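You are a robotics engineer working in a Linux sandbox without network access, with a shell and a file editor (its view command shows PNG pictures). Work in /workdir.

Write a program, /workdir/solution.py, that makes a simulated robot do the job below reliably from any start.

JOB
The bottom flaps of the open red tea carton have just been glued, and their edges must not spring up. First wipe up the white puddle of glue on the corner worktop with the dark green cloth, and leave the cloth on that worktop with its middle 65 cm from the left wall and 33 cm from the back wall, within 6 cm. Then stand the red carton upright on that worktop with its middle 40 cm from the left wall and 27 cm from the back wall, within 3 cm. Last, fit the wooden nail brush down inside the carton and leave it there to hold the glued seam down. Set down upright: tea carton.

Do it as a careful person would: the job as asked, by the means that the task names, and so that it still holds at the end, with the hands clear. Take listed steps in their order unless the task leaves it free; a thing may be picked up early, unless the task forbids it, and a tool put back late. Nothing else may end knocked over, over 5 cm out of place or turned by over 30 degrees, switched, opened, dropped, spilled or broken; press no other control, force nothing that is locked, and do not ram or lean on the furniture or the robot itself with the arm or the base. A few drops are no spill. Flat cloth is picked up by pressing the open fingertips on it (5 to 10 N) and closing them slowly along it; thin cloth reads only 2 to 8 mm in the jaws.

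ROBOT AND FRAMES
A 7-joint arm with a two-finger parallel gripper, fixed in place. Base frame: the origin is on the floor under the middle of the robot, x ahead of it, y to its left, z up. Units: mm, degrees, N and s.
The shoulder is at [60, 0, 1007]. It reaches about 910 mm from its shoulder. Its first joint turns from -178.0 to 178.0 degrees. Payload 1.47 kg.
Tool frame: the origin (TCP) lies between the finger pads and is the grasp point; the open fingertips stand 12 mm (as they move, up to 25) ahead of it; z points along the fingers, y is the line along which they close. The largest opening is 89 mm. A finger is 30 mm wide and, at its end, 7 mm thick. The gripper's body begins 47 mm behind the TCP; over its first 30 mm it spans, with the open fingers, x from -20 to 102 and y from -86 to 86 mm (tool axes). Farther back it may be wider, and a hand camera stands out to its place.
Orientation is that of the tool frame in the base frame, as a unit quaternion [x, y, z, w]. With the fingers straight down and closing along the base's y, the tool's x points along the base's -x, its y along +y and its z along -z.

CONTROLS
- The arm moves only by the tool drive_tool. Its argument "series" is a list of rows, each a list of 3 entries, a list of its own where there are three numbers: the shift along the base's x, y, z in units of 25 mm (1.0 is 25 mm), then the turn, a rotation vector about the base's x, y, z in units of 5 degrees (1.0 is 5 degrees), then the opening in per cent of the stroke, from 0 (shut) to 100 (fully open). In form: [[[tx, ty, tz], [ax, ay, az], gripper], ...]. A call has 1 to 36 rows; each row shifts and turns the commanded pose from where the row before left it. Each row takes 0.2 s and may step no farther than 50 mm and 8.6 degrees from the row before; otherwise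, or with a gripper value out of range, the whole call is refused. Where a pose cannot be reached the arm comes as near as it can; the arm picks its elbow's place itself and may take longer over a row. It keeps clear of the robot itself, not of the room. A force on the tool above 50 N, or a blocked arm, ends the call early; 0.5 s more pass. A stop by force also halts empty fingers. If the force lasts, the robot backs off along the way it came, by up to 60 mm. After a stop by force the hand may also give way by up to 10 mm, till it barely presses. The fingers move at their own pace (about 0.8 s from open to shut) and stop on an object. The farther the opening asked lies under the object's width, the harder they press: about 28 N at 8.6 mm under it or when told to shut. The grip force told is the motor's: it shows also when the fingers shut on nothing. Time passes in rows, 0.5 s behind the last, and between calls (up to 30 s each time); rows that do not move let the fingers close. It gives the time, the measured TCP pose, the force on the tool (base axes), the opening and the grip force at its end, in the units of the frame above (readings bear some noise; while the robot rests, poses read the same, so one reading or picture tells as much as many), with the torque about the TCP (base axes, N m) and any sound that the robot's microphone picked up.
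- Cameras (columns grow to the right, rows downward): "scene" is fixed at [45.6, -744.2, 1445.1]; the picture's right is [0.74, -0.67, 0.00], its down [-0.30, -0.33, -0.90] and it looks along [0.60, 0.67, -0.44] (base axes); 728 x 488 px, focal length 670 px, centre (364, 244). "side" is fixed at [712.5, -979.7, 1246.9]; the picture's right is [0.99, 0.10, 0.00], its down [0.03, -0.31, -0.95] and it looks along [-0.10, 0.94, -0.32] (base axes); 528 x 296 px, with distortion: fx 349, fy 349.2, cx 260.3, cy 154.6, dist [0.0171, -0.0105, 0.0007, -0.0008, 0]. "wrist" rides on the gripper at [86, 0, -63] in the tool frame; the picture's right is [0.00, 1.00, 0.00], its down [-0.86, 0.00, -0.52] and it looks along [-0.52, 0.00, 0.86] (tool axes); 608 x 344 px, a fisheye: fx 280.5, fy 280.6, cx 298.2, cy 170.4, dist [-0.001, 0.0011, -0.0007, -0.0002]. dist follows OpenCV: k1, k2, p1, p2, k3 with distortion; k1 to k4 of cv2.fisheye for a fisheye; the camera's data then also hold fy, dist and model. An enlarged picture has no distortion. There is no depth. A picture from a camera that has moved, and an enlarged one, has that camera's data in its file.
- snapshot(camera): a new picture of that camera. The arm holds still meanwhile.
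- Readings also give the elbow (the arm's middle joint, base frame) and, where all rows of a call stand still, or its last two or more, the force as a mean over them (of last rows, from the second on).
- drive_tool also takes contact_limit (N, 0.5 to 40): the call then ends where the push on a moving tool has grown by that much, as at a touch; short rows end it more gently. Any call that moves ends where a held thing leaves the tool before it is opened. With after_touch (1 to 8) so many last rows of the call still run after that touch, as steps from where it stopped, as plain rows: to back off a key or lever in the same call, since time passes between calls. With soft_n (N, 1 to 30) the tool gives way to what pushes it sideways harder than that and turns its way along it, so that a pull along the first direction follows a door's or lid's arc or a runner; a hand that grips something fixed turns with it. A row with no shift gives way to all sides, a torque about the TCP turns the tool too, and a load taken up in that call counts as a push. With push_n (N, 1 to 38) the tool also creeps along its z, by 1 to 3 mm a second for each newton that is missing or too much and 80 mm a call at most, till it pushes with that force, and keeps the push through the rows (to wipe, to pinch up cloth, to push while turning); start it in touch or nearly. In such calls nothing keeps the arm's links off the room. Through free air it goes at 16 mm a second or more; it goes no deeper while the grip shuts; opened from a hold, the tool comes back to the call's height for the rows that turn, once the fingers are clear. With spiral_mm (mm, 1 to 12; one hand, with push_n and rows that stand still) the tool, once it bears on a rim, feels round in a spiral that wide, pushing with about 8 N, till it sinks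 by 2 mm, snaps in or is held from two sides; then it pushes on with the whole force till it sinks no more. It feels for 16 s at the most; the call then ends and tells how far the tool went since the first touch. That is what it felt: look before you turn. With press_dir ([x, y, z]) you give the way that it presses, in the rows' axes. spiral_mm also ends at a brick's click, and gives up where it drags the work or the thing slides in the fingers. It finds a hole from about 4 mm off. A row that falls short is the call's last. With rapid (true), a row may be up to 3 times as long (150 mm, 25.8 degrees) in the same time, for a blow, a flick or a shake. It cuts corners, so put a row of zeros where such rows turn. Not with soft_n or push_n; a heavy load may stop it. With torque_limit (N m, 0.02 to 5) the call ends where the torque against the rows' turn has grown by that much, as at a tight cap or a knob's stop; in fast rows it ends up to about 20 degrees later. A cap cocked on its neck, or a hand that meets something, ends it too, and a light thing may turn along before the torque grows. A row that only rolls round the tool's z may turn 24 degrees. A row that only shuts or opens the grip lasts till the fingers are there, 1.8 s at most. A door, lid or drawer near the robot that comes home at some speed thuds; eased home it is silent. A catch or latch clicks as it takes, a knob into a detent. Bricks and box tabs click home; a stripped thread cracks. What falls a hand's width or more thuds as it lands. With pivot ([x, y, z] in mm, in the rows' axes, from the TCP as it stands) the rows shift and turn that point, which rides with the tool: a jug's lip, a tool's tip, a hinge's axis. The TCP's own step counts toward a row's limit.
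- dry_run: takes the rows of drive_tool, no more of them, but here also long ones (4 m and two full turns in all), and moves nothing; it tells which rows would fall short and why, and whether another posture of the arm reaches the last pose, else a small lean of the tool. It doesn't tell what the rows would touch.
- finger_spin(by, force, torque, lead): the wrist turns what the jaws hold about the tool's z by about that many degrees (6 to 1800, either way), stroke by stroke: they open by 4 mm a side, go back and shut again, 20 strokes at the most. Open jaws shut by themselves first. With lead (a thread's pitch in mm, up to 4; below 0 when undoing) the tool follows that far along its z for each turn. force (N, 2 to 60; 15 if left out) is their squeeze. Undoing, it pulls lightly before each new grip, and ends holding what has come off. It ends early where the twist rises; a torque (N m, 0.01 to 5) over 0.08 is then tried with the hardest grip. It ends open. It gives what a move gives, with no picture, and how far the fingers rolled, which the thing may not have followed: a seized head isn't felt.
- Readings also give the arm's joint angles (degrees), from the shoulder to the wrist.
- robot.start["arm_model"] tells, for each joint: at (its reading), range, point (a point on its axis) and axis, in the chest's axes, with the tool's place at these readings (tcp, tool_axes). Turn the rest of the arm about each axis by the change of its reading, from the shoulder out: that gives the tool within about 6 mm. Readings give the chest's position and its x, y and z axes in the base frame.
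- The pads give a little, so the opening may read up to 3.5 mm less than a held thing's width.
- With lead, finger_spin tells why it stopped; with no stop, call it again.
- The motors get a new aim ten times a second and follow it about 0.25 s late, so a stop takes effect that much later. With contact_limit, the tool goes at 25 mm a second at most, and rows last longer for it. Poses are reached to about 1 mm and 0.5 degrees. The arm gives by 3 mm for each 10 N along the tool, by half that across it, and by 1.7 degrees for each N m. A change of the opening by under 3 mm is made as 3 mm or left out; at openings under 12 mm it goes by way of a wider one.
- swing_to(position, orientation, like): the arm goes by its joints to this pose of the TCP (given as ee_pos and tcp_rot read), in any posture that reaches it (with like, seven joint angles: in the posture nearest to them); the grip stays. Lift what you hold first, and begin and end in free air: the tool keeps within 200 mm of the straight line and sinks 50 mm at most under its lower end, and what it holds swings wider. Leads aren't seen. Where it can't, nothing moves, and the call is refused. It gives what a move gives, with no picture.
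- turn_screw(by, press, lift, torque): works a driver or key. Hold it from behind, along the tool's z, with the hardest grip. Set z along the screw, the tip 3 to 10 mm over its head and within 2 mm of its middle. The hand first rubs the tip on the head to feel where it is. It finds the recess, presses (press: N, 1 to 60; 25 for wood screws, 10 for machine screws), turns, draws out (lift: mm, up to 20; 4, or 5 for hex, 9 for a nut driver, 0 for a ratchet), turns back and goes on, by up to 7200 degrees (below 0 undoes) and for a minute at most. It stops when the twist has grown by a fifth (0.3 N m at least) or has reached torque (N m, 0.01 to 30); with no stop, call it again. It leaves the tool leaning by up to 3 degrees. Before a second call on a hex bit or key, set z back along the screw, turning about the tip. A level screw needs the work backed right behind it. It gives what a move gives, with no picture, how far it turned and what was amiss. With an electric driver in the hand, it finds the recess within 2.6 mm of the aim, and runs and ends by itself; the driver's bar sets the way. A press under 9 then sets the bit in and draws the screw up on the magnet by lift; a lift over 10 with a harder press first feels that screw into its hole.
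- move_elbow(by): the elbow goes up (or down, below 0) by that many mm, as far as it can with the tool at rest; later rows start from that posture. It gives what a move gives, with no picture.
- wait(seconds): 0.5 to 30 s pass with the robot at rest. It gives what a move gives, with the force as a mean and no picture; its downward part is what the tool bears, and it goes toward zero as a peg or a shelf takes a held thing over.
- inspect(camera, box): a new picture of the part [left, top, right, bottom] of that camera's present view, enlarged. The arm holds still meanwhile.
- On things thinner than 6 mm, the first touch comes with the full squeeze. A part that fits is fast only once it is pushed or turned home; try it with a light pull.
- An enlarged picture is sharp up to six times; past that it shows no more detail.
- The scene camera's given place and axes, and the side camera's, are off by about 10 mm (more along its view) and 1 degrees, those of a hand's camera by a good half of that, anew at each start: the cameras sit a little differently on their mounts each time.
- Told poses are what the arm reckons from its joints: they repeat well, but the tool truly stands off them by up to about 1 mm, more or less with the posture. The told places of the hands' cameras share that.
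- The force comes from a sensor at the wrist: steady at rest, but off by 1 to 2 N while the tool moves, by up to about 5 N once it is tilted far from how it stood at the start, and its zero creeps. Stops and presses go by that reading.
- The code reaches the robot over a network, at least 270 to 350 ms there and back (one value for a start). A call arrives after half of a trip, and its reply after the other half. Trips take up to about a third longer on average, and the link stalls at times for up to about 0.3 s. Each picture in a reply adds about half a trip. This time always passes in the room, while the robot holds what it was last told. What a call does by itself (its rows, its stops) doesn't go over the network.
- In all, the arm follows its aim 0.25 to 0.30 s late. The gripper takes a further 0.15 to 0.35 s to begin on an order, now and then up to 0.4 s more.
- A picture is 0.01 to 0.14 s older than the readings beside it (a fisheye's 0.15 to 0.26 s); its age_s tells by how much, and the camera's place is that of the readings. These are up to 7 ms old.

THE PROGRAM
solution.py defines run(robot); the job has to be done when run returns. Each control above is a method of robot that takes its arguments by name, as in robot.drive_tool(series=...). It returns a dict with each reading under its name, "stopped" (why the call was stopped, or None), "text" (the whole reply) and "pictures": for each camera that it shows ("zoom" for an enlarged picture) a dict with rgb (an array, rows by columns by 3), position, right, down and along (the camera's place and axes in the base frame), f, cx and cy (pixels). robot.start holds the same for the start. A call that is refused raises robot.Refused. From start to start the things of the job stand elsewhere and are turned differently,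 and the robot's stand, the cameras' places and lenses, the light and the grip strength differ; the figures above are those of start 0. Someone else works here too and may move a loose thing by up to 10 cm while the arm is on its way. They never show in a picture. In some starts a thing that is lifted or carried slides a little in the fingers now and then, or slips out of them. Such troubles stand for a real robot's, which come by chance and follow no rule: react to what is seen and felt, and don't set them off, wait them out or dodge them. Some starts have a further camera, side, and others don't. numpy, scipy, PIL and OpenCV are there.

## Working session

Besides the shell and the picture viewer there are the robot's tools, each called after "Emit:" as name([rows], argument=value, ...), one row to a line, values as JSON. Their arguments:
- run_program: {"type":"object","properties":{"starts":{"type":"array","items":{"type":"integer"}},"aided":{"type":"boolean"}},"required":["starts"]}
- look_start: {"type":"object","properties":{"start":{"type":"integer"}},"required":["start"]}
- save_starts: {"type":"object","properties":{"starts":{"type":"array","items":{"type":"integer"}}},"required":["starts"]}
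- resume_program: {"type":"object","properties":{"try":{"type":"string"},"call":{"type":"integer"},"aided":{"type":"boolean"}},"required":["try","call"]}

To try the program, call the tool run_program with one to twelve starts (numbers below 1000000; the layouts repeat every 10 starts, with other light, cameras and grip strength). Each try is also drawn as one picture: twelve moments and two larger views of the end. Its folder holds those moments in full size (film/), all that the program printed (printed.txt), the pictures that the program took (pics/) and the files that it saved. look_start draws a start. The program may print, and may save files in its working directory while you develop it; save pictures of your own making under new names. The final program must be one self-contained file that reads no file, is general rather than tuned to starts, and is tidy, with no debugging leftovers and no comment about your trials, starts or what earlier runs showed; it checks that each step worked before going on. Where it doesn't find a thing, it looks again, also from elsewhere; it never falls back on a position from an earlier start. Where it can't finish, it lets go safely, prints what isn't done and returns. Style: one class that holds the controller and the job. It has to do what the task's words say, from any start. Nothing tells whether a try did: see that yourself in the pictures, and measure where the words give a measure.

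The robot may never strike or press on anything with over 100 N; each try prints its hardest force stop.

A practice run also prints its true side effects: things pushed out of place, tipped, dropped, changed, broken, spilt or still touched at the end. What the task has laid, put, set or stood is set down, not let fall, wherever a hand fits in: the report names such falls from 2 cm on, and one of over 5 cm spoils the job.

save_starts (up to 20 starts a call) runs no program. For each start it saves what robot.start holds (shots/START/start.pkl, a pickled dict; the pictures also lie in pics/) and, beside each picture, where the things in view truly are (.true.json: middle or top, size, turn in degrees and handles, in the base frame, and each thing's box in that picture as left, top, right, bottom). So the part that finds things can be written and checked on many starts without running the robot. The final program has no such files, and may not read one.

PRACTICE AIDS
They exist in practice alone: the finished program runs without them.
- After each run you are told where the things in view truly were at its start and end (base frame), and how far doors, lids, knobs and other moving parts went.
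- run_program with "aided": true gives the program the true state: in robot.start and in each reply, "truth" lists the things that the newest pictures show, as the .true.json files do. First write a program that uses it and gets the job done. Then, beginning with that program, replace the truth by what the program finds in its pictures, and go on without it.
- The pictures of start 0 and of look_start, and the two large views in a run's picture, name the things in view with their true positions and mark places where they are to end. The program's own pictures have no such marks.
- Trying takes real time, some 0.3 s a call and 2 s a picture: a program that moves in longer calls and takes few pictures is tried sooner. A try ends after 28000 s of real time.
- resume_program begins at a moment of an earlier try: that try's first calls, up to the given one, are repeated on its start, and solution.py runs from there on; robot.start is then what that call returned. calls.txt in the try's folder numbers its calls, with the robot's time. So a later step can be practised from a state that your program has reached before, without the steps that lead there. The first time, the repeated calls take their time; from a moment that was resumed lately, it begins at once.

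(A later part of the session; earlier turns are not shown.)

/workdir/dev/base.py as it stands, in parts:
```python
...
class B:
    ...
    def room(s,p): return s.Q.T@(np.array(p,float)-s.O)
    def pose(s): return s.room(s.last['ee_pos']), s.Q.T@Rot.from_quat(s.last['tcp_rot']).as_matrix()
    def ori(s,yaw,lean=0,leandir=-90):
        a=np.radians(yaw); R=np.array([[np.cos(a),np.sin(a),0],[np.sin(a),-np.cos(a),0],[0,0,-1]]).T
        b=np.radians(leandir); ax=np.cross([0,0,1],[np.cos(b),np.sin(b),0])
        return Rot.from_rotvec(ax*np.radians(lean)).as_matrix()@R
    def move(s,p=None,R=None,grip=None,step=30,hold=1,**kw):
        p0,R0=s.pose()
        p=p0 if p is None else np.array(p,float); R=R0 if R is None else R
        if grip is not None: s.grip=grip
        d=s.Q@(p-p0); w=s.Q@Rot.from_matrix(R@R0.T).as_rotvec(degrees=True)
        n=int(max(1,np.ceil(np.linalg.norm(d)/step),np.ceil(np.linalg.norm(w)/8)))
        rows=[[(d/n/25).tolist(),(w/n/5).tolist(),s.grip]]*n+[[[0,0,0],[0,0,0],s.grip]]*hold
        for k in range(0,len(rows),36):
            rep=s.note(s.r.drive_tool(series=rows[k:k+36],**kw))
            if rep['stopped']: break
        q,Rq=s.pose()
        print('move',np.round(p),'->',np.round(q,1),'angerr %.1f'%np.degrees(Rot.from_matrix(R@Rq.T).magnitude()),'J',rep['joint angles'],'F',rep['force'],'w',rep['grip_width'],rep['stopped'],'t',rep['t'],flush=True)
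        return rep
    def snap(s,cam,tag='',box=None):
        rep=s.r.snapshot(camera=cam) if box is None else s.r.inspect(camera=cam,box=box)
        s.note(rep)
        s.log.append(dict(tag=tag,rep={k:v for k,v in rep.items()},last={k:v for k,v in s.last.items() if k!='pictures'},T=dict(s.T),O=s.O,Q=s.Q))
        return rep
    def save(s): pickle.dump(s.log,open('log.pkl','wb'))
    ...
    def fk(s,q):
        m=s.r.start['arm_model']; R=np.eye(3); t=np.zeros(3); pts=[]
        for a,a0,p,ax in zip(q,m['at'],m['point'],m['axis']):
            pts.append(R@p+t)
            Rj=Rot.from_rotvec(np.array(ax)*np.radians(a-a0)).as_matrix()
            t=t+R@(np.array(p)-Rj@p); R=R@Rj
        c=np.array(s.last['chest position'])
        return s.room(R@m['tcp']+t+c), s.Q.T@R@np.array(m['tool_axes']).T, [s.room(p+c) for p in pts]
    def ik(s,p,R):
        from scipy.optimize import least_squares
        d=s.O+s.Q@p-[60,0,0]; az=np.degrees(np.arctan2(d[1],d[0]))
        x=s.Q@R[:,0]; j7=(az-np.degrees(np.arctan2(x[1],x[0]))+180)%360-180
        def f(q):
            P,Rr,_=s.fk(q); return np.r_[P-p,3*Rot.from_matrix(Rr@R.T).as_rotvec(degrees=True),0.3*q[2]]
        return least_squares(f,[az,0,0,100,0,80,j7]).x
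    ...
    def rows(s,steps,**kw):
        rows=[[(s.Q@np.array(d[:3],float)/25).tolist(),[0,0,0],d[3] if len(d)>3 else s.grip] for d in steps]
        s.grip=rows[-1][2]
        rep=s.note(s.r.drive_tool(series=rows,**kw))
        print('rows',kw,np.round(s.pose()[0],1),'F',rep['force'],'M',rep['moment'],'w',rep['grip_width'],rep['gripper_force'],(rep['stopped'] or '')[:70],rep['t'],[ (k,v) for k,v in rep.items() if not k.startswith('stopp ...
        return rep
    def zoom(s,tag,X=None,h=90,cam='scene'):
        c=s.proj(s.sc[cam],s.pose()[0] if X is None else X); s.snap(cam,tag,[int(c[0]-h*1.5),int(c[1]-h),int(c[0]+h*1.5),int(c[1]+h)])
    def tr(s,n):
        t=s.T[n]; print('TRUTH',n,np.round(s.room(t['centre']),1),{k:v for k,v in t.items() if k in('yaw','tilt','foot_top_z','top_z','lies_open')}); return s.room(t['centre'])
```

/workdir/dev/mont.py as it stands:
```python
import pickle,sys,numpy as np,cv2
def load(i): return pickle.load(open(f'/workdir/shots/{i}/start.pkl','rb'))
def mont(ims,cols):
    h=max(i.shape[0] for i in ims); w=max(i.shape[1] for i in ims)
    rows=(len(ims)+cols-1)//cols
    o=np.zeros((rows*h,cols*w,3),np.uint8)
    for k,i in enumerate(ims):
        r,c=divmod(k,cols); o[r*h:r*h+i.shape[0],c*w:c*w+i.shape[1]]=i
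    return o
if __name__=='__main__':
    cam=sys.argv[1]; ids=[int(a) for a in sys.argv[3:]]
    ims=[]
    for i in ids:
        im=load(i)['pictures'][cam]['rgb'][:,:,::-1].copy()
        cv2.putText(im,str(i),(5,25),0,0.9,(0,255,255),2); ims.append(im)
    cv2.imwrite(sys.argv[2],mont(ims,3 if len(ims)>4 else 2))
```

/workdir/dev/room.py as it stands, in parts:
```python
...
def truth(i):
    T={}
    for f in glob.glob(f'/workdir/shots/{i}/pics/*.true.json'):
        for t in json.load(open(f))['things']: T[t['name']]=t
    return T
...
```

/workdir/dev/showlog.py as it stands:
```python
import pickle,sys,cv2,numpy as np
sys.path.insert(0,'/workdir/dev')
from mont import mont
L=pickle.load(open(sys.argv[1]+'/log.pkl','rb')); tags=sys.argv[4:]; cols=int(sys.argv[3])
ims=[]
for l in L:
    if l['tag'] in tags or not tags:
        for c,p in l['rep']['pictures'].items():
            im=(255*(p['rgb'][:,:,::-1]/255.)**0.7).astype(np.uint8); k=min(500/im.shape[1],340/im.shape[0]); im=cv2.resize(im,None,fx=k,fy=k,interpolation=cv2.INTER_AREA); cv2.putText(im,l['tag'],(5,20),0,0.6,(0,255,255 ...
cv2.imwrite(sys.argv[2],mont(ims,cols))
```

View /workdir/view/a.png

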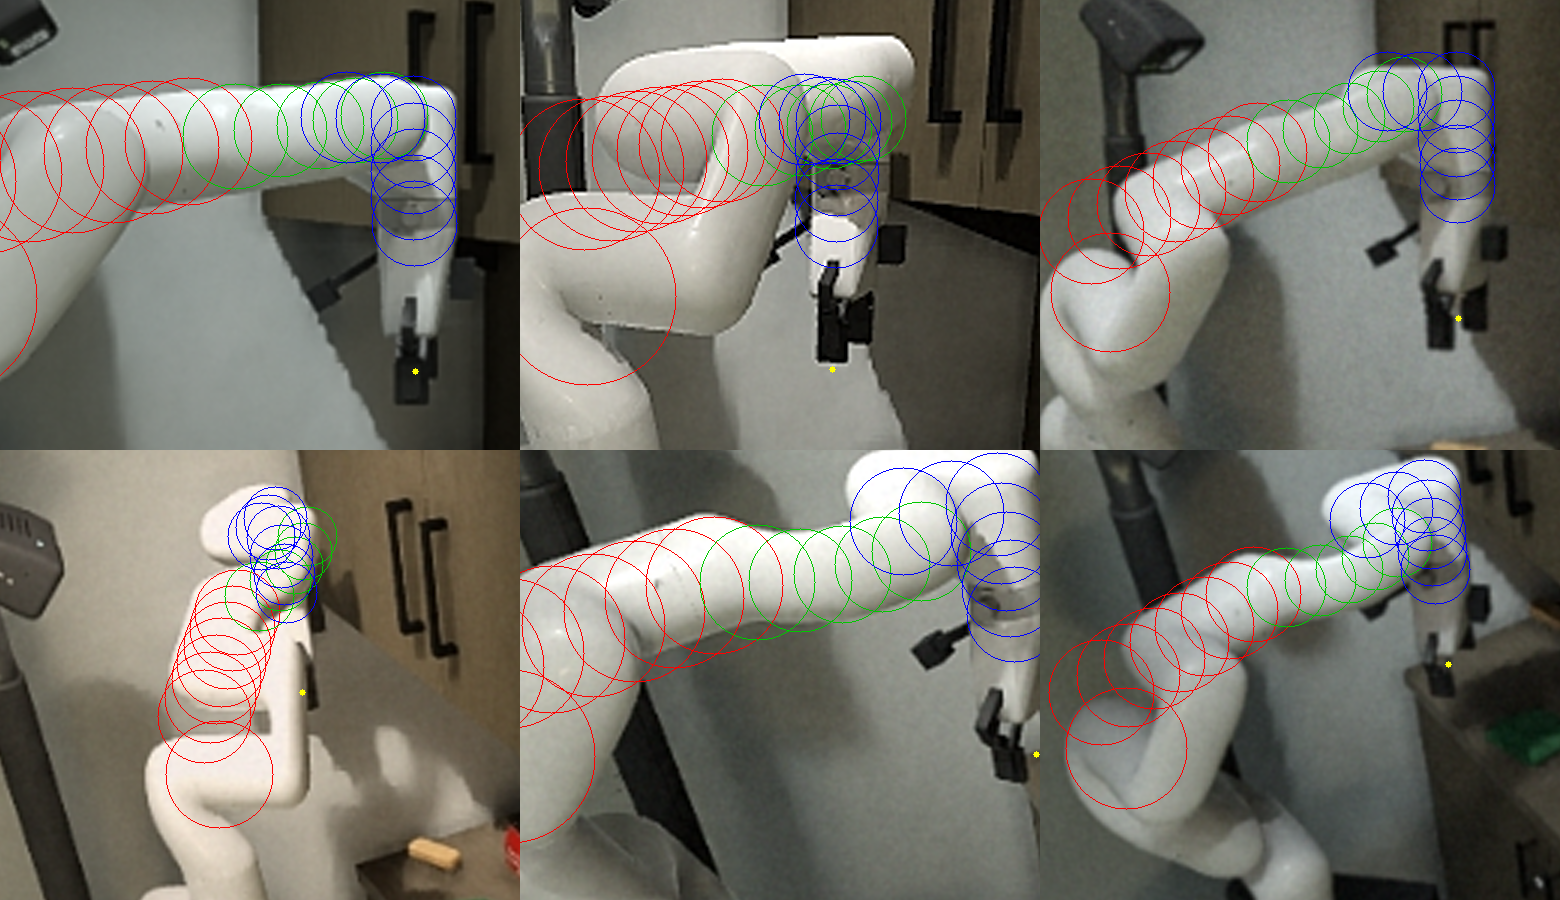

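```bash
cd /workdir; python3 - <<'E'
s=open('dev/base.py').read()
s+='''    def clear(s,q):
        m=s.r.start.get('arm_model') or s.AM; R=np.eye(3); t=np.array([0,0,1007.]); F=[]
        for a,a0,p,ax in zip(q,m['at'],m['point'],m['axis']):
            F.append((s.room(R@p+t),s.Q.T@R@ax))
            Rj=Rot.from_rotvec(np.array(ax)*np.radians(a-a0)).as_matrix()
            t=t+R@(np.array(p)-Rj@p); R=R@Rj
        W,a5=F[4]; a6=F[5][1]; fl,a7=F[6]; B=[]
        for d in np.arange(150,345,15): B.append((W-a5*d,50))
        for d,o,r in [(135,10,46),(120,20,42),(105,30,40),(90,40,38),(60,52,36),(30,58,36),(0,58,38)]: B.append((W-a5*d-a6*o,r))
        top=fl-97*a7
        for k in (0,.5,1): B.append((W+(top-W)*k,44))
        for d in (25,50,75,100): B.append((top+a7*d,42))
        return min(min(np.hypot(max(0,-P[1]-425),max(0,460-P[2]))-r,P[0]-r) for P,r in B)
'''
s=s.replace("        if grip is not None: s.grip=grip\n","        if grip is not None: s.grip=grip\n        cl=s.clear(s.ik(p,R))\n        if cl<6: s.save(); raise Exception(f'clearance {cl} at {p}')\n")
s=s.replace("print('move',np.round(p)","print('move cl %.0f/%.0f'%(cl,s.clear(rep['joint angles'])),np.round(p)")
open('dev/base.py','w').write(s)
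E
cat dev/base.py > solution.py; cat >> solution.py <<'E'
def run(robot):
    b=B(robot)
    b.move([300,-560,200])
    b.move(None,b.ori(150))
    b.move(None,b.ori(60))
    b.move([300,-520,120],b.ori(0))
    c=b.tr('tea box')
    b.move([c[0]+20,-330,110],b.ori(0,20))
    b.move([c[0],c[1],105],b.ori(0)); b.snap('wrist','w4'); b.snap('wrist','w4z',[150,20,450,320])
    b.rows([[0,0,-5]]*10,contact_limit=4); b.zoom('straddle')
    b.rows([[0,0,0,g] for g in np.linspace(95,76,6)]+[[0,0,0,76]]*3)
    b.rows([[0,0,0,72]]*3)
    b.rows([[0,0,0,68]]*3)
    b.rows([[0,0,0,62]]*3); b.zoom('gripped')
    b.rows([[0,0,5]]*6+[[0,0,0]]*4); b.zoom('lifted'); b.tr('tea box'); b.snap('wrist','w5')
    p,_=b.pose()
    b.move([380,-230,p[2]],step=15); b.move([400,-260,p[2]],b.ori(90),step=15)
    b.rows([[0,0,-5]]*14,contact_limit=4); b.zoom('set'); 
    b.rows([[0,0,0,100]]*4)
    b.move([400,-260,105],step=15); 
    b.move([400,-300,140],b.ori(90,30),step=15); b.snap('wrist','w6'); b.snap('wrist','w6z',[170,20,430,280]); c=b.tr('tea box')
    b.move([c[0],c[1],115],b.ori(90,25),grip=0,hold=6)
    b.rows([[0,0,-5]]*20,contact_limit=3); b.zoom('floor',h=60); b.tr('tea box')
    b.move([c[0],c[1],115],b.ori(90,25),step=10)
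    for g in (40,45,50):
        b.move([c[0],c[1],110],b.ori(90,0),grip=g,hold=5)
        b.rows([[0,0,-5]]*18,contact_limit=3); b.zoom('g%d'%g,h=60); b.snap('wrist','wg%d'%g); b.tr('tea box')
        b.move([c[0],c[1],110],step=10)
    b.save()
E
```

```text
(no output)
```

Emit:
run_program(starts=[9], aided=true)

```text
start 9: the program crashed; ended at 16 s after 5 calls; force stops 0; side effects: none; picture: runs/006_start9/film.png
truly, at the start (base frame, mm): dark green cloth middle [452.0, 163.0, 863.0], its own corners [[498.0, 223.0, 855.0], [488.0, 212.0, 861.0], [512.0, 195.0, 855.0], [455.0, 230.0, 864.0]], 29% lying open; corner worktop top [575.0, 15.0, 850.0], turned -90.0 degrees; tea box middle [613.0, 236.0, 889.0], turned -90.0 degrees; nail brush middle [481.0, 369.0, 867.0], turned 114.0 degrees
truly, at the end (base frame, mm): dark green cloth middle [452.0, 163.0, 863.0], its own corners [[498.0, 223.0, 855.0], [488.0, 212.0, 861.0], [512.0, 195.0, 855.0], [455.0, 230.0, 864.0]], 29% lying open; corner worktop top [575.0, 15.0, 850.0], turned -90.0 degrees; tea box middle [613.0, 236.0, 889.0], turned -90.0 degrees; nail brush middle [481.0, 369.0, 867.0], turned 114.0 degrees; baking paper box middle [720.0, 194.0, 874.0], turned -90.0 degrees
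truly, parts that move: left black switch turns from -6 (shut) to 6 (open) degrees: -6 at the start, -6 to -6 on the way, -6 at the end; right black switch turns from -6 (shut) to 6 (open) degrees: -6 at the start, -6 to -6 on the way, -6 at the end
move cl 93/93 [ 300. -560.  200.] -> [ 299.2 -560.1  199.2] angerr 0.0 J [51.7, -50.0, -8.4, 142.4, -6.6, 87.2, -133.4] F [0.0, 0.1, -0.4] w 88.9 None t 2.8
move cl 92/92 [ 299. -560.  199.] -> [ 299.1 -559.9  199.6] angerr 0.2 J [16.3, -51.1, 13.7, 142.1, 10.6, 88.2, -35.5] F [0.0, 0.0, -0.4] w 88.9 None t 6.9
move cl 92/92 [ 299. -560.  200.] -> [ 299.2 -560.1  199.4] angerr 0.2 J [-5.0, -57.0, 25.4, 141.1, 21.2, 93.0, 40.8] F [0.2, 0.0, -0.1] w 88.9 None t 10.4
move cl 89/89 [ 300. -520.  120.] -> [ 300.1 -520.6  119.9] angerr 0.3 J [-8.9, -51.0, 33.0, 150.3, 25.6, 77.2, 97.1] F [0.0, 0.1, 0.3] w 88.9 None t 13.2
TRUTH tea box [ 209. -192.   39.] {'yaw': -90.0, 'tilt': 0, 'foot_top_z': [850.0, 928.0]}
move cl 69/73 [ 229. -330.  110.] -> [ 228.7 -329.9  111. ] angerr 0.4 J [-31.5, -22.0, 59.6, 135.6, 15.4, 38.6, 108.6] F [-0.8, 0.0, 0.1] w 88.9 None t 15.7
Traceback (most recent call last):
  File "solution.py", line 102, in run
    b.move([c[0],c[1],105],b.ori(0)); b.snap('wrist','w4'); b.snap('wrist','w4z',[150,20,450,320])
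    ~~~~~~^^^^^^^^^^^^^^^^^^^^^^^^^^
  File "solution.py", line 33, in move
    if cl<6: s.save(); raise Exception(f'clearance {cl} at {p}')
                       ^^^^^^^^^^^^^^^^^^^^^^^^^^^^^^^^^^^^^^^^^
Exception: clearance -9.405917690110961 at [ 209. -192.  105.]
```

```bash
cd /workdir; python3 - <<'E'
import sys,pickle,types; sys.path.insert(0,'dev')
from base import *
from room import truth
for i in range(10):
    st=pickle.load(open(f'shots/{i}/start.pkl','rb')); st['truth']=list(truth(i).values())
    b=B(types.SimpleNamespace(start=st)); c=b.room(b.T['tea box']['centre'])
    def ev(p,R):
        p=np.array(p,float); q=b.ik(p,R); P,Rr,_=b.fk(q); e=np.linalg.norm(P-p)+Rot.from_matrix(Rr@R.T).magnitude()*57
        return 'X' if e>1.5 else '%d(j4 %d)'%(b.clear(q),q[3])
    print(i,c.round(),'straddle',[ev([c[0]+20,c[1],100],b.ori(0,l,0)) for l in (0,20,35,50)],'end',[ev([c[0]+69,c[1],100],b.ori(90,l)) for l in (0,15,25,35,45)])
    print('    goal along v',[ev([400,-270,135],b.ori(90,l)) for l in (0,10,20,30)],'along u',[ev([400,-270,135],b.ori(0,l,0)) for l in (10,20,30)])
E
```

```text
0 [ 219. -170.   39.] straddle ['59(j4 34)', '45(j4 52)', '51(j4 58)', '65(j4 60)'] end ['44(j4 45)', '34(j4 80)', '52(j4 93)', '73(j4 104)', '84(j4 108)']
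    goal along v ['10(j4 88)', '36(j4 101)', '49(j4 113)', '67(j4 123)'] along u ['16(j4 87)', '20(j4 86)', '22(j4 85)']
1 [ 306. -236.   39.] straddle ['26(j4 71)', '31(j4 76)', '42(j4 78)', '58(j4 78)'] end ['24(j4 74)', '55(j4 97)', '82(j4 108)', '108(j4 118)', '107(j4 120)']
    goal along v ['12(j4 82)', '35(j4 96)', '49(j4 109)', '67(j4 119)'] along u ['20(j4 82)', '25(j4 83)', '28(j4 83)']
2 [ 124. -194.   39.] straddle ['28(j4 57)', '23(j4 72)', '28(j4 78)', '38(j4 82)'] end ['18(j4 66)', '29(j4 90)', '49(j4 102)', '67(j4 110)', '71(j4 113)']
    goal along v ['5(j4 97)', '34(j4 109)', '49(j4 120)', '67(j4 130)'] along u ['11(j4 96)', '14(j4 95)', '14(j4 94)']
3 [ 248. -166.   39.] straddle ['27(j4 55)', '23(j4 66)', '29(j4 71)', '41(j4 73)'] end ['19(j4 61)', '23(j4 88)', '41(j4 100)', '62(j4 110)', '68(j4 113)']
    goal along v ['4(j4 96)', '30(j4 109)', '49(j4 120)', '67(j4 130)'] along u ['11(j4 97)', '15(j4 97)', '16(j4 97)']
4 [  77. -275.   39.] straddle ['53(j4 29)', '48(j4 70)', '56(j4 82)', '64(j4 89)'] end ['40(j4 57)', '53(j4 81)', '64(j4 92)', '73(j4 99)', '80(j4 104)']
    goal along v ['3(j4 92)', '23(j4 105)', '49(j4 116)', '67(j4 125)'] along u ['10(j4 95)', '16(j4 98)', '20(j4 99)']
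5 [ 126. -172.   39.] straddle ['32(j4 53)', '24(j4 67)', '29(j4 72)', '40(j4 75)'] end ['22(j4 61)', '25(j4 87)', '43(j4 100)', '62(j4 109)', '67(j4 112)']
    goal along v ['6(j4 96)', '36(j4 109)', '49(j4 120)', '67(j4 129)'] along u ['11(j4 95)', '12(j4 93)', '13(j4 91)']
6 [  74. -133.   39.] straddle ['X', 'X', 'X', 'X'] end ['X', 'X', '88(j4 39)', '77(j4 61)', '80(j4 72)']
    goal along v ['2(j4 92)', '23(j4 105)', '48(j4 116)', '67(j4 125)'] along u ['10(j4 95)', '16(j4 98)', '20(j4 99)']
7 [ 306. -148.   39.] straddle ['X', 'X', 'X', '122(j4 29)'] end ['X', '46(j4 63)', '55(j4 81)', '72(j4 93)', '86(j4 99)']
    goal along v ['12(j4 80)', '32(j4 95)', '49(j4 107)', '67(j4 118)'] along u ['19(j4 82)', '25(j4 84)', '29(j4 85)']
8 [ 103. -226.   39.] straddle ['X', '72(j4 40)', '69(j4 59)', '77(j4 68)'] end ['X', '58(j4 66)', '71(j4 81)', '82(j4 91)', '86(j4 96)']
    goal along v ['12(j4 80)', '32(j4 95)', '49(j4 107)', '67(j4 118)'] along u ['19(j4 82)', '25(j4 84)', '29(j4 85)']
9 [ 209. -192.   39.] straddle ['-9(j4 86)', '-5(j4 95)', '0(j4 99)', '5(j4 101)'] end ['-11(j4 91)', '12(j4 109)', '35(j4 119)', '53(j4 126)', '53(j4 127)']
    goal along v ['-1(j4 113)', '26(j4 123)', '49(j4 133)', '67(j4 142)'] along u ['5(j4 113)', '8(j4 114)', '7(j4 113)']
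```

```bash
cd /workdir; cat dev/base.py > solution.py; cat >> solution.py <<'E'
def run(robot):
    b=B(robot)
    b.move([300,-560,200])
    b.move(None,b.ori(150))
    b.move(None,b.ori(90))
    c=b.tr('tea box')
    R=b.ori(90,30)
    b.move([c[0]+60,-380,150],R)
    b.move([c[0],c[1]-43,135],R); b.snap('wrist','w4'); b.snap('wrist','w4z',[150,20,450,320])
    b.move([c[0]+68,c[1]-5,115],R,grip=35,hold=5); b.snap('wrist','w4b')
    b.rows([[0,0,-5]]*9,contact_limit=3); b.zoom('in',h=60); b.tr('tea box')
    b.rows([[0,0,0,g] for g in np.linspace(30,0,8)]+[[0,0,0,0]]*4); b.zoom('gripped',h=60); b.tr('tea box')
    b.rows([[0,0,5]]*6+[[0,0,0]]*4); b.zoom('lifted',h=60); b.tr('tea box'); b.snap('wrist','w5')
    p,_=b.pose()
    b.move([460,-230,p[2]],step=15); b.move([400+5,-260-68,p[2]],b.ori(0,30,180),step=15); b.zoom('carried',h=60); b.tr('tea box')
    b.rows([[0,0,-5]]*14,contact_limit=4); b.zoom('set',h=60); b.tr('tea box')
    b.rows([[0,0,0,30]]*4); 
    b.rows([[0,0,5]]*10+[[0,0,0]]); b.zoom('free',h=60); b.tr('tea box')
    b.move([400,-300,140],b.ori(90,30),step=15); b.snap('wrist','w6'); b.snap('wrist','w6z',[170,20,430,280]); c=b.tr('tea box')
    b.move([c[0],c[1],115],b.ori(90,20),grip=0,hold=6)
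    b.rows([[0,0,-5]]*20,contact_limit=3); b.zoom('floor',h=60); b.tr('tea box')
    b.move([c[0],c[1],115],b.ori(90,20),step=10)
    for g in (30,40,45):
        b.move([c[0],c[1],110],b.ori(90,10),grip=g,hold=5)
        b.rows([[0,0,-5]]*18,contact_limit=3); b.zoom('g%d'%g,h=60); b.snap('wrist','wg%d'%g); b.tr('tea box')
        b.move([c[0],c[1],110],step=10)
    b.save()
E
```

```text
(no output)
```

Emit:
run_program(starts=[9], aided=true)

```text
start 9: the program ran to its end; ended at 92 s after 46 calls; force stops 0; side effects: none; picture: runs/007_start9/film.png
truly, at the start (base frame, mm): dark green cloth middle [452.0, 163.0, 863.0], its own corners [[498.0, 223.0, 855.0], [488.0, 212.0, 861.0], [512.0, 195.0, 855.0], [455.0, 230.0, 864.0]], 29% lying open; corner worktop top [575.0, 15.0, 850.0], turned -90.0 degrees; tea box middle [613.0, 236.0, 889.0], turned -90.0 degrees; nail brush middle [481.0, 369.0, 867.0], turned 114.0 degrees
truly, at the end (base frame, mm): dark green cloth middle [452.0, 163.0, 863.0], its own corners [[498.0, 223.0, 855.0], [488.0, 212.0, 861.0], [512.0, 195.0, 855.0], [455.0, 230.0, 864.0]], 29% lying open; corner worktop top [575.0, 15.0, 850.0], turned -90.0 degrees; tea box middle [567.0, 159.0, 889.0], turned -90.0 degrees; nail brush middle [481.0, 369.0, 867.0], turned 114.0 degrees; baking paper box middle [720.0, 194.0, 874.0], turned -90.0 degrees
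truly, parts that move: left black switch turns from -6 (shut) to 6 (open) degrees: -6 at the start, -6 to -6 on the way, -6 at the end; right black switch turns from -6 (shut) to 6 (open) degrees: -6 at the start, -6 to -6 on the way, -6 at the end; night light switch turns from -8 (shut) to 8 (open) degrees: -8 at the start, -8 to -8 on the way, -8 at the end
, 35.8, 146.6, 25.5, 28.4, -12.0] F [-1.3, -0.4, 0.3] w 26.6 None t 51.7
TRUTH tea box [ 287. -238.   39.] {'yaw': -90.0, 'tilt': 0, 'foot_top_z': [850.0, 928.0]}
move cl 40/42 [ 287. -238.  115.] -> [ 286.4 -238.5  115.1] angerr 0.4 J [-51.0, -1.0, 70.0, 124.4, -8.9, 37.0, 25.5] F [-0.8, 0.0, 0.0] w 0.0 None t 55.9
rows {'contact_limit': 3} [ 285.9 -237.9   45.9] F [-1.2, -0.3, 0.1] M [0.03, -0.19, 0.04] w 0.0 21.1 stopped in row 16: the force on the tool changed by as much as was ask 60.0 []
TRUTH tea box [ 287. -239.   39.] {'yaw': -90.0, 'tilt': 0, 'foot_top_z': [850.0, 928.0]}
move cl 40/40 [ 287. -238.  115.] -> [ 288.  -238.4  115.4] angerr 0.2 J [-48.7, -0.8, 67.6, 124.2, -9.7, 37.5, 25.9] F [-1.1, -0.3, 0.3] w 0.0 None t 63.0
move cl 16/9 [ 287. -238.  110.] -> [ 286.6 -237.7  110.2] angerr 0.4 J [-45.3, 13.5, 67.8, 113.7, -20.0, 53.2, 31.6] F [-0.7, 0.0, -0.1] w 26.6 None t 65.3
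rows {'contact_limit': 3} [ 286.8 -237.3   41.7] F [-0.5, 0.1, 0.0] M [-0.02, -0.07, 0.01] w 26.6 0.1 stopped in row 16: the force on the tool changed by as much as was ask 69.4 []
TRUTH tea box [ 287. -238.   39.] {'yaw': -90.0, 'tilt': 0, 'foot_top_z': [850.0, 928.0]}
move cl 15/10 [ 287. -238.  110.] -> [ 287.1 -239.   110.3] angerr 0.2 J [-43.8, 12.0, 65.7, 114.1, -18.1, 52.7, 30.2] F [-0.5, -0.3, 0.0] w 26.6 None t 73.0
move cl 16/9 [ 287. -238.  110.] -> [ 286.9 -237.7  110.3] angerr 0.2 J [-43.2, 12.4, 65.3, 113.7, -18.6, 53.0, 31.0] F [-0.7, -0.3, 0.1] w 36.0 None t 75.0
rows {'contact_limit': 3} [ 286.7 -237.6   42. ] F [-0.7, 0.0, 0.3] M [-0.01, -0.09, 0.01] w 36.0 0.1 stopped in row 16: the force on the tool changed by as much as was ask 79.0 []
TRUTH tea box [ 287. -238.   39.] {'yaw': -90.0, 'tilt': 0, 'foot_top_z': [850.0, 928.0]}
move cl 15/9 [ 287. -238.  110.] -> [ 287.4 -238.3  110.2] angerr 0.1 J [-42.8, 11.9, 64.8, 113.9, -18.0, 52.8, 30.7] F [-0.3, 0.2, 0.0] w 36.0 None t 82.6
move cl 16/9 [ 287. -238.  110.] -> [ 287.3 -238.3  110.1] angerr 0.2 J [-42.8, 12.0, 64.8, 113.9, -18.1, 52.8, 30.7] F [-0.3, 0.1, -0.2] w 40.0 None t 84.7
rows {'contact_limit': 3} [ 286.5 -238.    42.1] F [-1.5, -0.4, 1.2] M [0.05, -0.12, 0.04] w 40.0 0.1 stopped in row 15: the force on the tool changed by as much as was ask 88.6 []
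TRUTH tea box [ 286. -238.   39.] {'yaw': -90.0, 'tilt': 0, 'foot_top_z': [850.0, 928.0]}
move cl 15/9 [ 287. -238.  110.] -> [ 286.9 -237.9  110.3] angerr 0.0 J [-42.4, 11.9, 64.3, 113.9, -17.9, 52.8, 30.6] F [-0.3, 0.3, -0.1] w 40.0 None t 92.2
```

```bash
cd /workdir; d=$(ls -d runs/* | tail -1); grep -v '^move' $d/printed.txt | cut -c1-210; python3 dev/showlog.py $d view/a.png 4 w4z in gripped lifted w5 carried set w6z floor g30 g40 wg40
```

```text
TRUTH tea box [ 209. -192.   39.] {'yaw': -90.0, 'tilt': 0, 'foot_top_z': [850.0, 928.0]}
rows {'contact_limit': 3} [ 276.1 -196.8   91.3] F [-1.2, -0.6, 0.4] M [0.07, -0.16, 0.08] w 31.3 0.1 stopped in row 7: the force on the tool changed by as much as was aske 20.9 []
TRUTH tea box [ 287. -238.   39.] {'yaw': -90.0, 'tilt': 0, 'foot_top_z': [850.0, 928.0]}
rows {} [ 277.2 -197.2   91.4] F [-1.4, -0.3, 0.5] M [0.03, -0.17, 0.05] w 0.0 20.7  25.7 [('mean force', [-1.44, -0.26, 0.54])]
TRUTH tea box [ 287. -238.   39.] {'yaw': -90.0, 'tilt': 0, 'foot_top_z': [850.0, 928.0]}
rows {} [ 277.3 -197.5  121.4] F [-1.1, 0.1, 0.3] M [-0.02, -0.15, 0.02] w 0.0 21.0  29.1 [('mean force', [-1.17, 0.06, 0.32])]
TRUTH tea box [ 287. -238.   39.] {'yaw': -90.0, 'tilt': 0, 'foot_top_z': [850.0, 928.0]}
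TRUTH tea box [ 287. -238.   39.] {'yaw': -90.0, 'tilt': 0, 'foot_top_z': [850.0, 928.0]}
rows {'contact_limit': 4} [ 405.  -328.3   51.5] F [0.6, 0.1, 0.2] M [-0.02, 0.08, -0.03] w 0.0 20.8  41.7 []
TRUTH tea box [ 287. -238.   39.] {'yaw': -90.0, 'tilt': 0, 'foot_top_z': [850.0, 928.0]}
rows {} [ 405.  -328.4   51.7] F [0.6, 0.1, 0.1] M [-0.02, 0.09, -0.03] w 26.6 0.2  44.6 [('mean force', [0.64, 0.09, 0.12])]
rows {} [ 405.  -328.3  101.7] F [0.8, -0.2, 0.2] M [0.02, 0.11, -0.05] w 26.6 0.0  47.6 []
TRUTH tea box [ 287. -238.   39.] {'yaw': -90.0, 'tilt': 0, 'foot_top_z': [850.0, 928.0]}
TRUTH tea box [ 287. -238.   39.] {'yaw': -90.0, 'tilt': 0, 'foot_top_z': [850.0, 928.0]}
rows {'contact_limit': 3} [ 285.9 -237.9   45.9] F [-1.2, -0.3, 0.1] M [0.03, -0.19, 0.04] w 0.0 21.1 stopped in row 16: the force on the tool changed by as much as was ask 60.0 []
TRUTH tea box [ 287. -239.   39.] {'yaw': -90.0, 'tilt': 0, 'foot_top_z': [850.0, 928.0]}
rows {'contact_limit': 3} [ 286.8 -237.3   41.7] F [-0.5, 0.1, 0.0] M [-0.02, -0.07, 0.01] w 26.6 0.1 stopped in row 16: the force on the tool changed by as much as was ask 69.4 []
TRUTH tea box [ 287. -238.   39.] {'yaw': -90.0, 'tilt': 0, 'foot_top_z': [850.0, 928.0]}
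rows {'contact_limit': 3} [ 286.7 -237.6   42. ] F [-0.7, 0.0, 0.3] M [-0.01, -0.09, 0.01] w 36.0 0.1 stopped in row 16: the force on the tool changed by as much as was ask 79.0 []
TRUTH tea box [ 287. -238.   39.] {'yaw': -90.0, 'tilt': 0, 'foot_top_z': [850.0, 928.0]}
rows {'contact_limit': 3} [ 286.5 -238.    42.1] F [-1.5, -0.4, 1.2] M [0.05, -0.12, 0.04] w 40.0 0.1 stopped in row 15: the force on the tool changed by as much as was ask 88.6 []
TRUTH tea box [ 286. -238.   39.] {'yaw': -90.0, 'tilt': 0, 'foot_top_z': [850.0, 928.0]}
```

View /workdir/view/a.png

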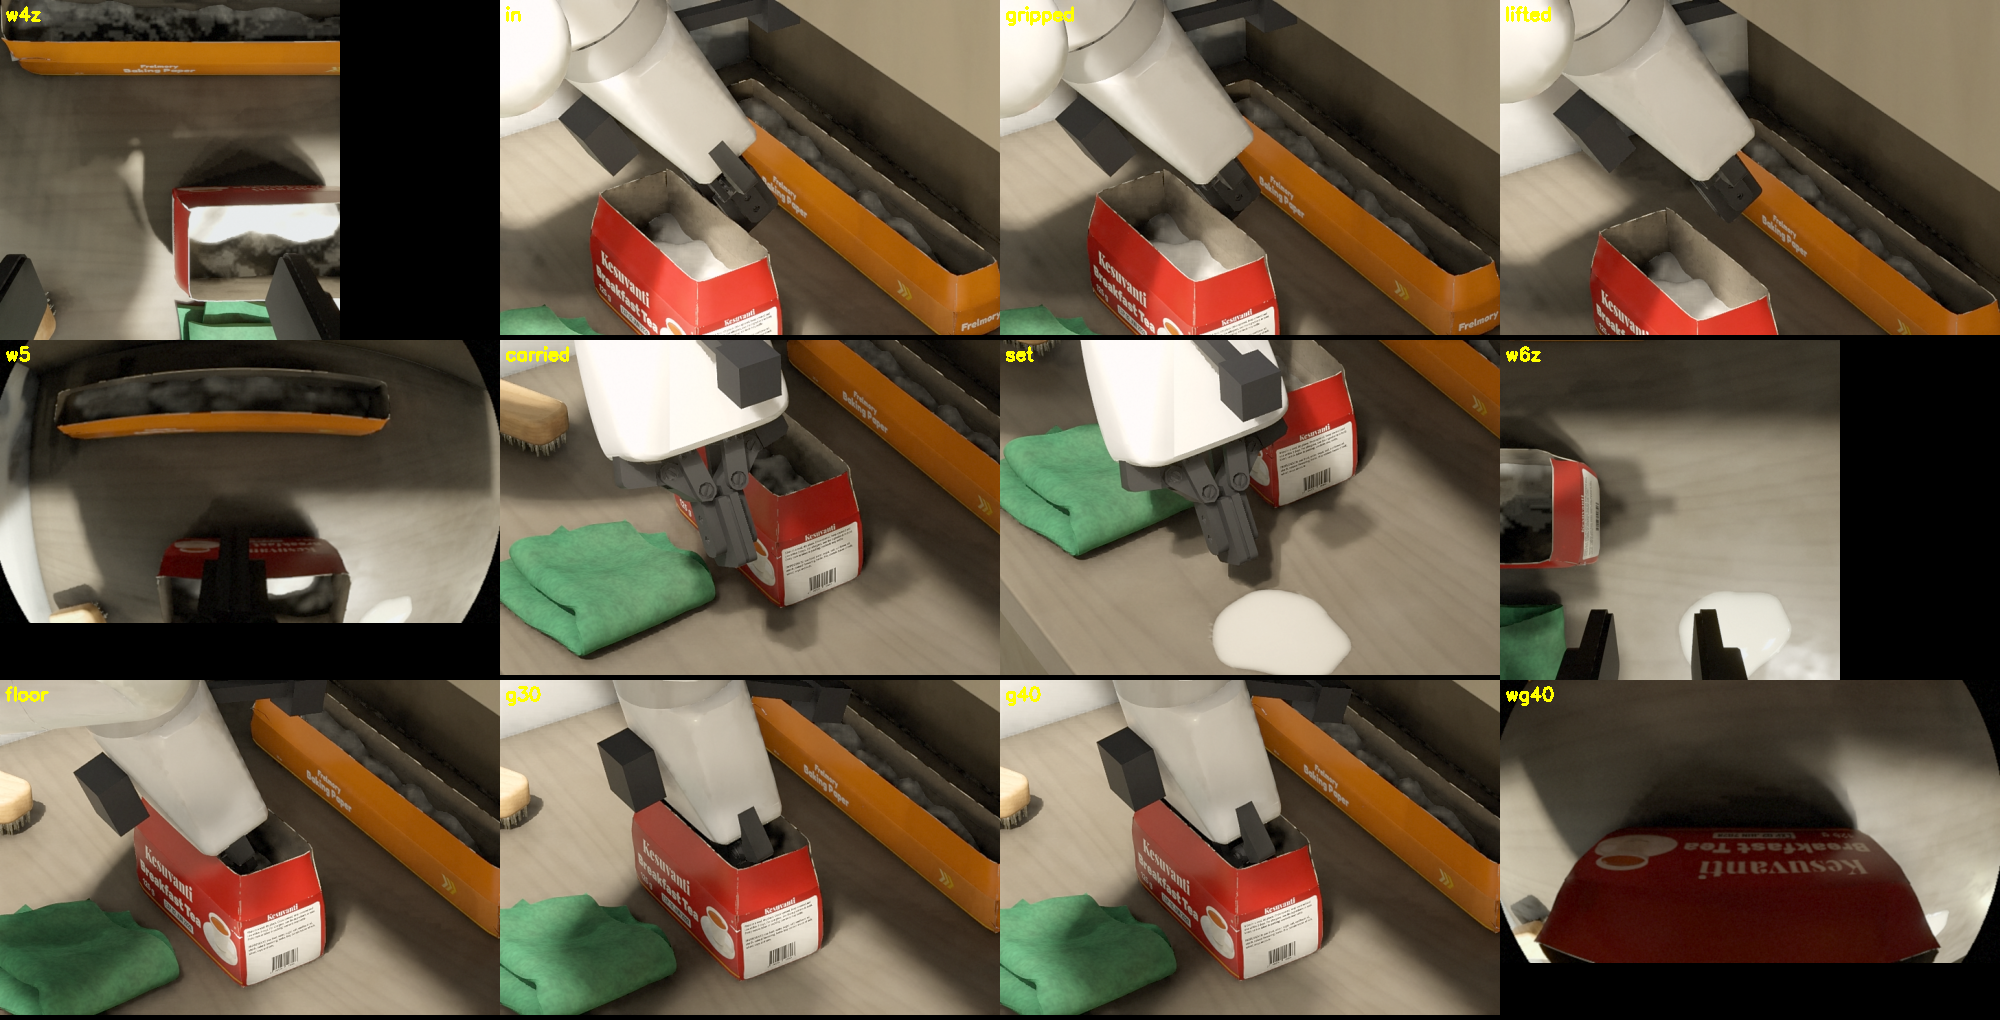

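```bash
cd /workdir; python3 - <<'E'
s=open('solution.py').read()
s=s.replace("b.snap('wrist','w4'); b.snap('wrist','w4z',[150,20,450,320])","b.snap('wrist','w4'); c=b.tr('tea box'); b.move([c[0],c[1]-50,135],R); b.snap('wrist','w4z',[150,20,450,320]); c=b.tr('tea box')")
s=s.replace("b.move([c[0]+68,c[1]-5,115],R,grip=35,hold=5)","b.move([c[0]+66,c[1]-6,115],R,grip=35,hold=5)")
s=s.replace("b.move([460,-230,p[2]],step=15); b.move([400+5,-260-68,p[2]]","b.move([480,-250,p[2]],step=15); b.move([400-6,-260-66,p[2]]")
open('solution.py','w').write(s)
E
```

```text
(no output)
```

Emit:
run_program(starts=[9], aided=true)

```text
start 9: the program ran to its end; ended at 85 s after 47 calls; force stops 0; side effects: none; picture: runs/008_start9/film.png
truly, at the start (base frame, mm): dark green cloth middle [452.0, 163.0, 863.0], its own corners [[498.0, 223.0, 855.0], [488.0, 212.0, 861.0], [512.0, 195.0, 855.0], [455.0, 230.0, 864.0]], 29% lying open; corner worktop top [575.0, 15.0, 850.0], turned -90.0 degrees; tea box middle [613.0, 236.0, 889.0], turned -90.0 degrees; nail brush middle [481.0, 369.0, 867.0], turned 114.0 degrees
truly, at the end (base frame, mm): dark green cloth middle [452.0, 163.0, 863.0], its own corners [[498.0, 223.0, 855.0], [488.0, 212.0, 861.0], [512.0, 195.0, 855.0], [455.0, 230.0, 864.0]], 29% lying open; corner worktop top [575.0, 15.0, 850.0], turned -90.0 degrees; tea box middle [545.0, 46.0, 889.0], turned -179.0 degrees; nail brush middle [481.0, 369.0, 867.0], turned 114.0 degrees; baking paper box middle [720.0, 194.0, 874.0], turned -90.0 degrees; night light switch middle [755.0, -315.0, 996.0], turned to -8.0 degrees (shut -8.0, open 8.0); night light middle [784.0, -315.0, 1020.0], turned -90.0 degrees
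truly, parts that move: left black switch turns from -6 (shut) to 6 (open) degrees: -6 at the start, -6 to -6 on the way, -6 at the end; right black switch turns from -6 (shut) to 6 (open) degrees: -6 at the start, -6 to -6 on the way, -6 at the end; night light switch turns from -8 (shut) to 8 (open) degrees: -8 at the start, -8 to -8 on the way, -8 at the end
 -59.8, 45.9, 49.3] F [-1.3, -0.1, 0.0] w 26.6 None t 52.9
TRUTH tea box [ 399. -260.   39.] {'yaw': -179.0, 'tilt': 0, 'foot_top_z': [850.0, 928.0]}
move cl 65/50 [ 399. -260.  115.] -> [ 399.  -260.4  115. ] angerr 0.3 J [-95.2, 32.5, 108.4, 130.7, -48.1, 48.7, 40.2] F [-1.0, -0.3, 0.4] w 0.0 None t 56.5
rows {'contact_limit': 3} [ 399.3 -259.7   51.6] F [-0.8, 0.4, 1.2] M [-0.05, -0.1, 0.01] w 0.0 21.2 stopped in row 15: the force on the tool changed by as much as was ask 60.3 []
TRUTH tea box [ 399. -260.   39.] {'yaw': -179.0, 'tilt': 0, 'foot_top_z': [850.0, 928.0]}
move cl 65/49 [ 399. -260.  115.] -> [ 398.9 -260.2  115. ] angerr 0.2 J [-95.0, 31.9, 108.3, 130.4, -47.6, 48.9, 39.8] F [-1.0, 0.1, 0.3] w 0.0 None t 63.3
move cl 35/31 [ 399. -260.  110.] -> [ 398.8 -260.2  110.5] angerr 0.5 J [-84.5, 30.3, 100.0, 122.2, -38.9, 58.9, 33.3] F [-0.4, -0.2, 0.0] w 26.6 None t 65.6
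rows {'contact_limit': 3} [ 399.7 -260.    65. ] F [-0.5, 0.1, -0.5] M [-0.02, -0.09, 0.01] w 26.6 0.2 stopped in row 11: the force on the tool changed by as much as was ask 68.7 []
TRUTH tea box [ 400. -260.   39.] {'yaw': -179.0, 'tilt': 0, 'foot_top_z': [850.0, 928.0]}
move cl 35/31 [ 399. -260.  110.] -> [ 399.1 -260.6  110.9] angerr 0.0 J [-84.8, 29.7, 100.1, 122.3, -38.3, 58.5, 32.8] F [-0.4, 0.2, 0.1] w 26.6 None t 71.8
move cl 35/31 [ 399. -260.  110.] -> [ 398.2 -259.6  109.7] angerr 0.5 J [-84.4, 29.8, 99.5, 122.2, -37.8, 58.2, 33.3] F [-0.6, 0.0, 0.1] w 36.0 None t 74.0
rows {'contact_limit': 3} [ 397.6 -259.2   94.2] F [-1.2, -0.8, 3.9] M [-0.07, -0.04, 0.0] w 36.0 0.5 stopped in row 6: the force on the tool changed by as much as was aske 76.0 []
TRUTH tea box [ 399. -259.   39.] {'yaw': -179.0, 'tilt': 0, 'foot_top_z': [850.0, 928.0]}
move cl 35/32 [ 399. -260.  110.] -> [ 400.2 -260.4  108.4] angerr 0.0 J [-85.0, 29.6, 99.7, 122.5, -37.8, 58.0, 33.1] F [-0.8, 0.1, -0.1] w 36.0 None t 78.6
move cl 35/31 [ 399. -260.  110.] -> [ 399.5 -259.8  110.4] angerr 0.3 J [-84.8, 29.7, 99.8, 122.2, -37.7, 58.3, 32.6] F [-0.5, 0.1, 0.1] w 40.0 None t 80.7
rows {'contact_limit': 3} [ 399.1 -259.7   95. ] F [-0.8, -0.3, 0.3] M [-0.02, -0.02, 0.01] w 39.2 0.0 stopped in row 5: the force on the tool changed by as much as was aske 82.6 []
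TRUTH tea box [ 399. -260.   39.] {'yaw': -179.0, 'tilt': 0, 'foot_top_z': [850.0, 928.0]}
move cl 35/31 [ 399. -260.  110.] -> [ 398.5 -259.9  109.7] angerr 0.2 J [-84.8, 29.4, 99.7, 122.3, -37.5, 58.1, 32.6] F [-0.3, 0.3, 0.1] w 40.0 None t 85.1
```

```bash
cd /workdir; d=$(ls -d runs/* | tail -1); grep -v '^move' $d/printed.txt | cut -c1-170; python3 dev/showlog.py $d view/a.png 4 w4z in gripped lifted w5 carried set w6z floor g30 g40 wg40
```

```text
TRUTH tea box [ 209. -192.   39.] {'yaw': -90.0, 'tilt': 0, 'foot_top_z': [850.0, 928.0]}
TRUTH tea box [ 209. -192.   39.] {'yaw': -90.0, 'tilt': 0, 'foot_top_z': [850.0, 928.0]}
TRUTH tea box [ 209. -192.   39.] {'yaw': -90.0, 'tilt': 0, 'foot_top_z': [850.0, 928.0]}
rows {'contact_limit': 3} [ 275.6 -198.4   70. ] F [-1.3, -0.1, 0.4] M [0.0, -0.17, 0.05] w 31.3 0.1  22.7 []
TRUTH tea box [ 209. -192.   39.] {'yaw': -90.0, 'tilt': 0, 'foot_top_z': [850.0, 928.0]}
rows {} [ 275.  -197.6   70.1] F [-1.3, -0.1, 0.1] M [-0.05, -0.14, 0.06] w 4.0 24.0  27.8 [('mean force', [-1.34, -0.21, 0.33])]
TRUTH tea box [ 206. -193.   48.] {'yaw': -89.0, 'tilt': 8, 'foot_top_z': [850.0, 947.0]}
rows {} [ 274.7 -197.9  100.2] F [-1.4, 0.1, -1.1] M [-0.13, -0.18, 0.02] w 4.0 24.5  31.2 [('mean force', [-1.45, 0.04, -1.17])]
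TRUTH tea box [ 206. -193.   78.] {'yaw': -89.0, 'tilt': 8, 'foot_top_z': [880.0, 976.0]}
TRUTH tea box [ 399. -257.   79.] {'yaw': -180.0, 'tilt': 8, 'foot_top_z': [880.0, 977.0]}
rows {'contact_limit': 4} [ 394.1 -325.6   70. ] F [0.5, 0.9, 1.0] M [-0.07, 0.24, -0.04] w 4.0 24.2 stopped in row 8: the force on the tool changed by as much as was ask
TRUTH tea box [ 399. -257.   48.] {'yaw': -180.0, 'tilt': 8, 'foot_top_z': [850.0, 947.0]}
rows {} [ 394.1 -325.7   70. ] F [0.5, 0.6, -0.1] M [-0.11, 0.07, -0.02] w 26.6 0.1  45.7 [('mean force', [0.66, 0.56, -0.08])]
rows {} [ 393.7 -325.9  120.7] F [0.7, -0.1, 0.2] M [0.0, 0.1, -0.04] w 26.6 0.0  48.8 []
TRUTH tea box [ 399. -260.   39.] {'yaw': -179.0, 'tilt': 0, 'foot_top_z': [850.0, 928.0]}
TRUTH tea box [ 399. -260.   39.] {'yaw': -179.0, 'tilt': 0, 'foot_top_z': [850.0, 928.0]}
rows {'contact_limit': 3} [ 399.3 -259.7   51.6] F [-0.8, 0.4, 1.2] M [-0.05, -0.1, 0.01] w 0.0 21.2 stopped in row 15: the force on the tool changed by as much as was as
TRUTH tea box [ 399. -260.   39.] {'yaw': -179.0, 'tilt': 0, 'foot_top_z': [850.0, 928.0]}
rows {'contact_limit': 3} [ 399.7 -260.    65. ] F [-0.5, 0.1, -0.5] M [-0.02, -0.09, 0.01] w 26.6 0.2 stopped in row 11: the force on the tool changed by as much as was 
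TRUTH tea box [ 400. -260.   39.] {'yaw': -179.0, 'tilt': 0, 'foot_top_z': [850.0, 928.0]}
rows {'contact_limit': 3} [ 397.6 -259.2   94.2] F [-1.2, -0.8, 3.9] M [-0.07, -0.04, 0.0] w 36.0 0.5 stopped in row 6: the force on the tool changed by as much as was as
TRUTH tea box [ 399. -259.   39.] {'yaw': -179.0, 'tilt': 0, 'foot_top_z': [850.0, 928.0]}
rows {'contact_limit': 3} [ 399.1 -259.7   95. ] F [-0.8, -0.3, 0.3] M [-0.02, -0.02, 0.01] w 39.2 0.0 stopped in row 5: the force on the tool changed by as much as was a
TRUTH tea box [ 399. -260.   39.] {'yaw': -179.0, 'tilt': 0, 'foot_top_z': [850.0, 928.0]}
```

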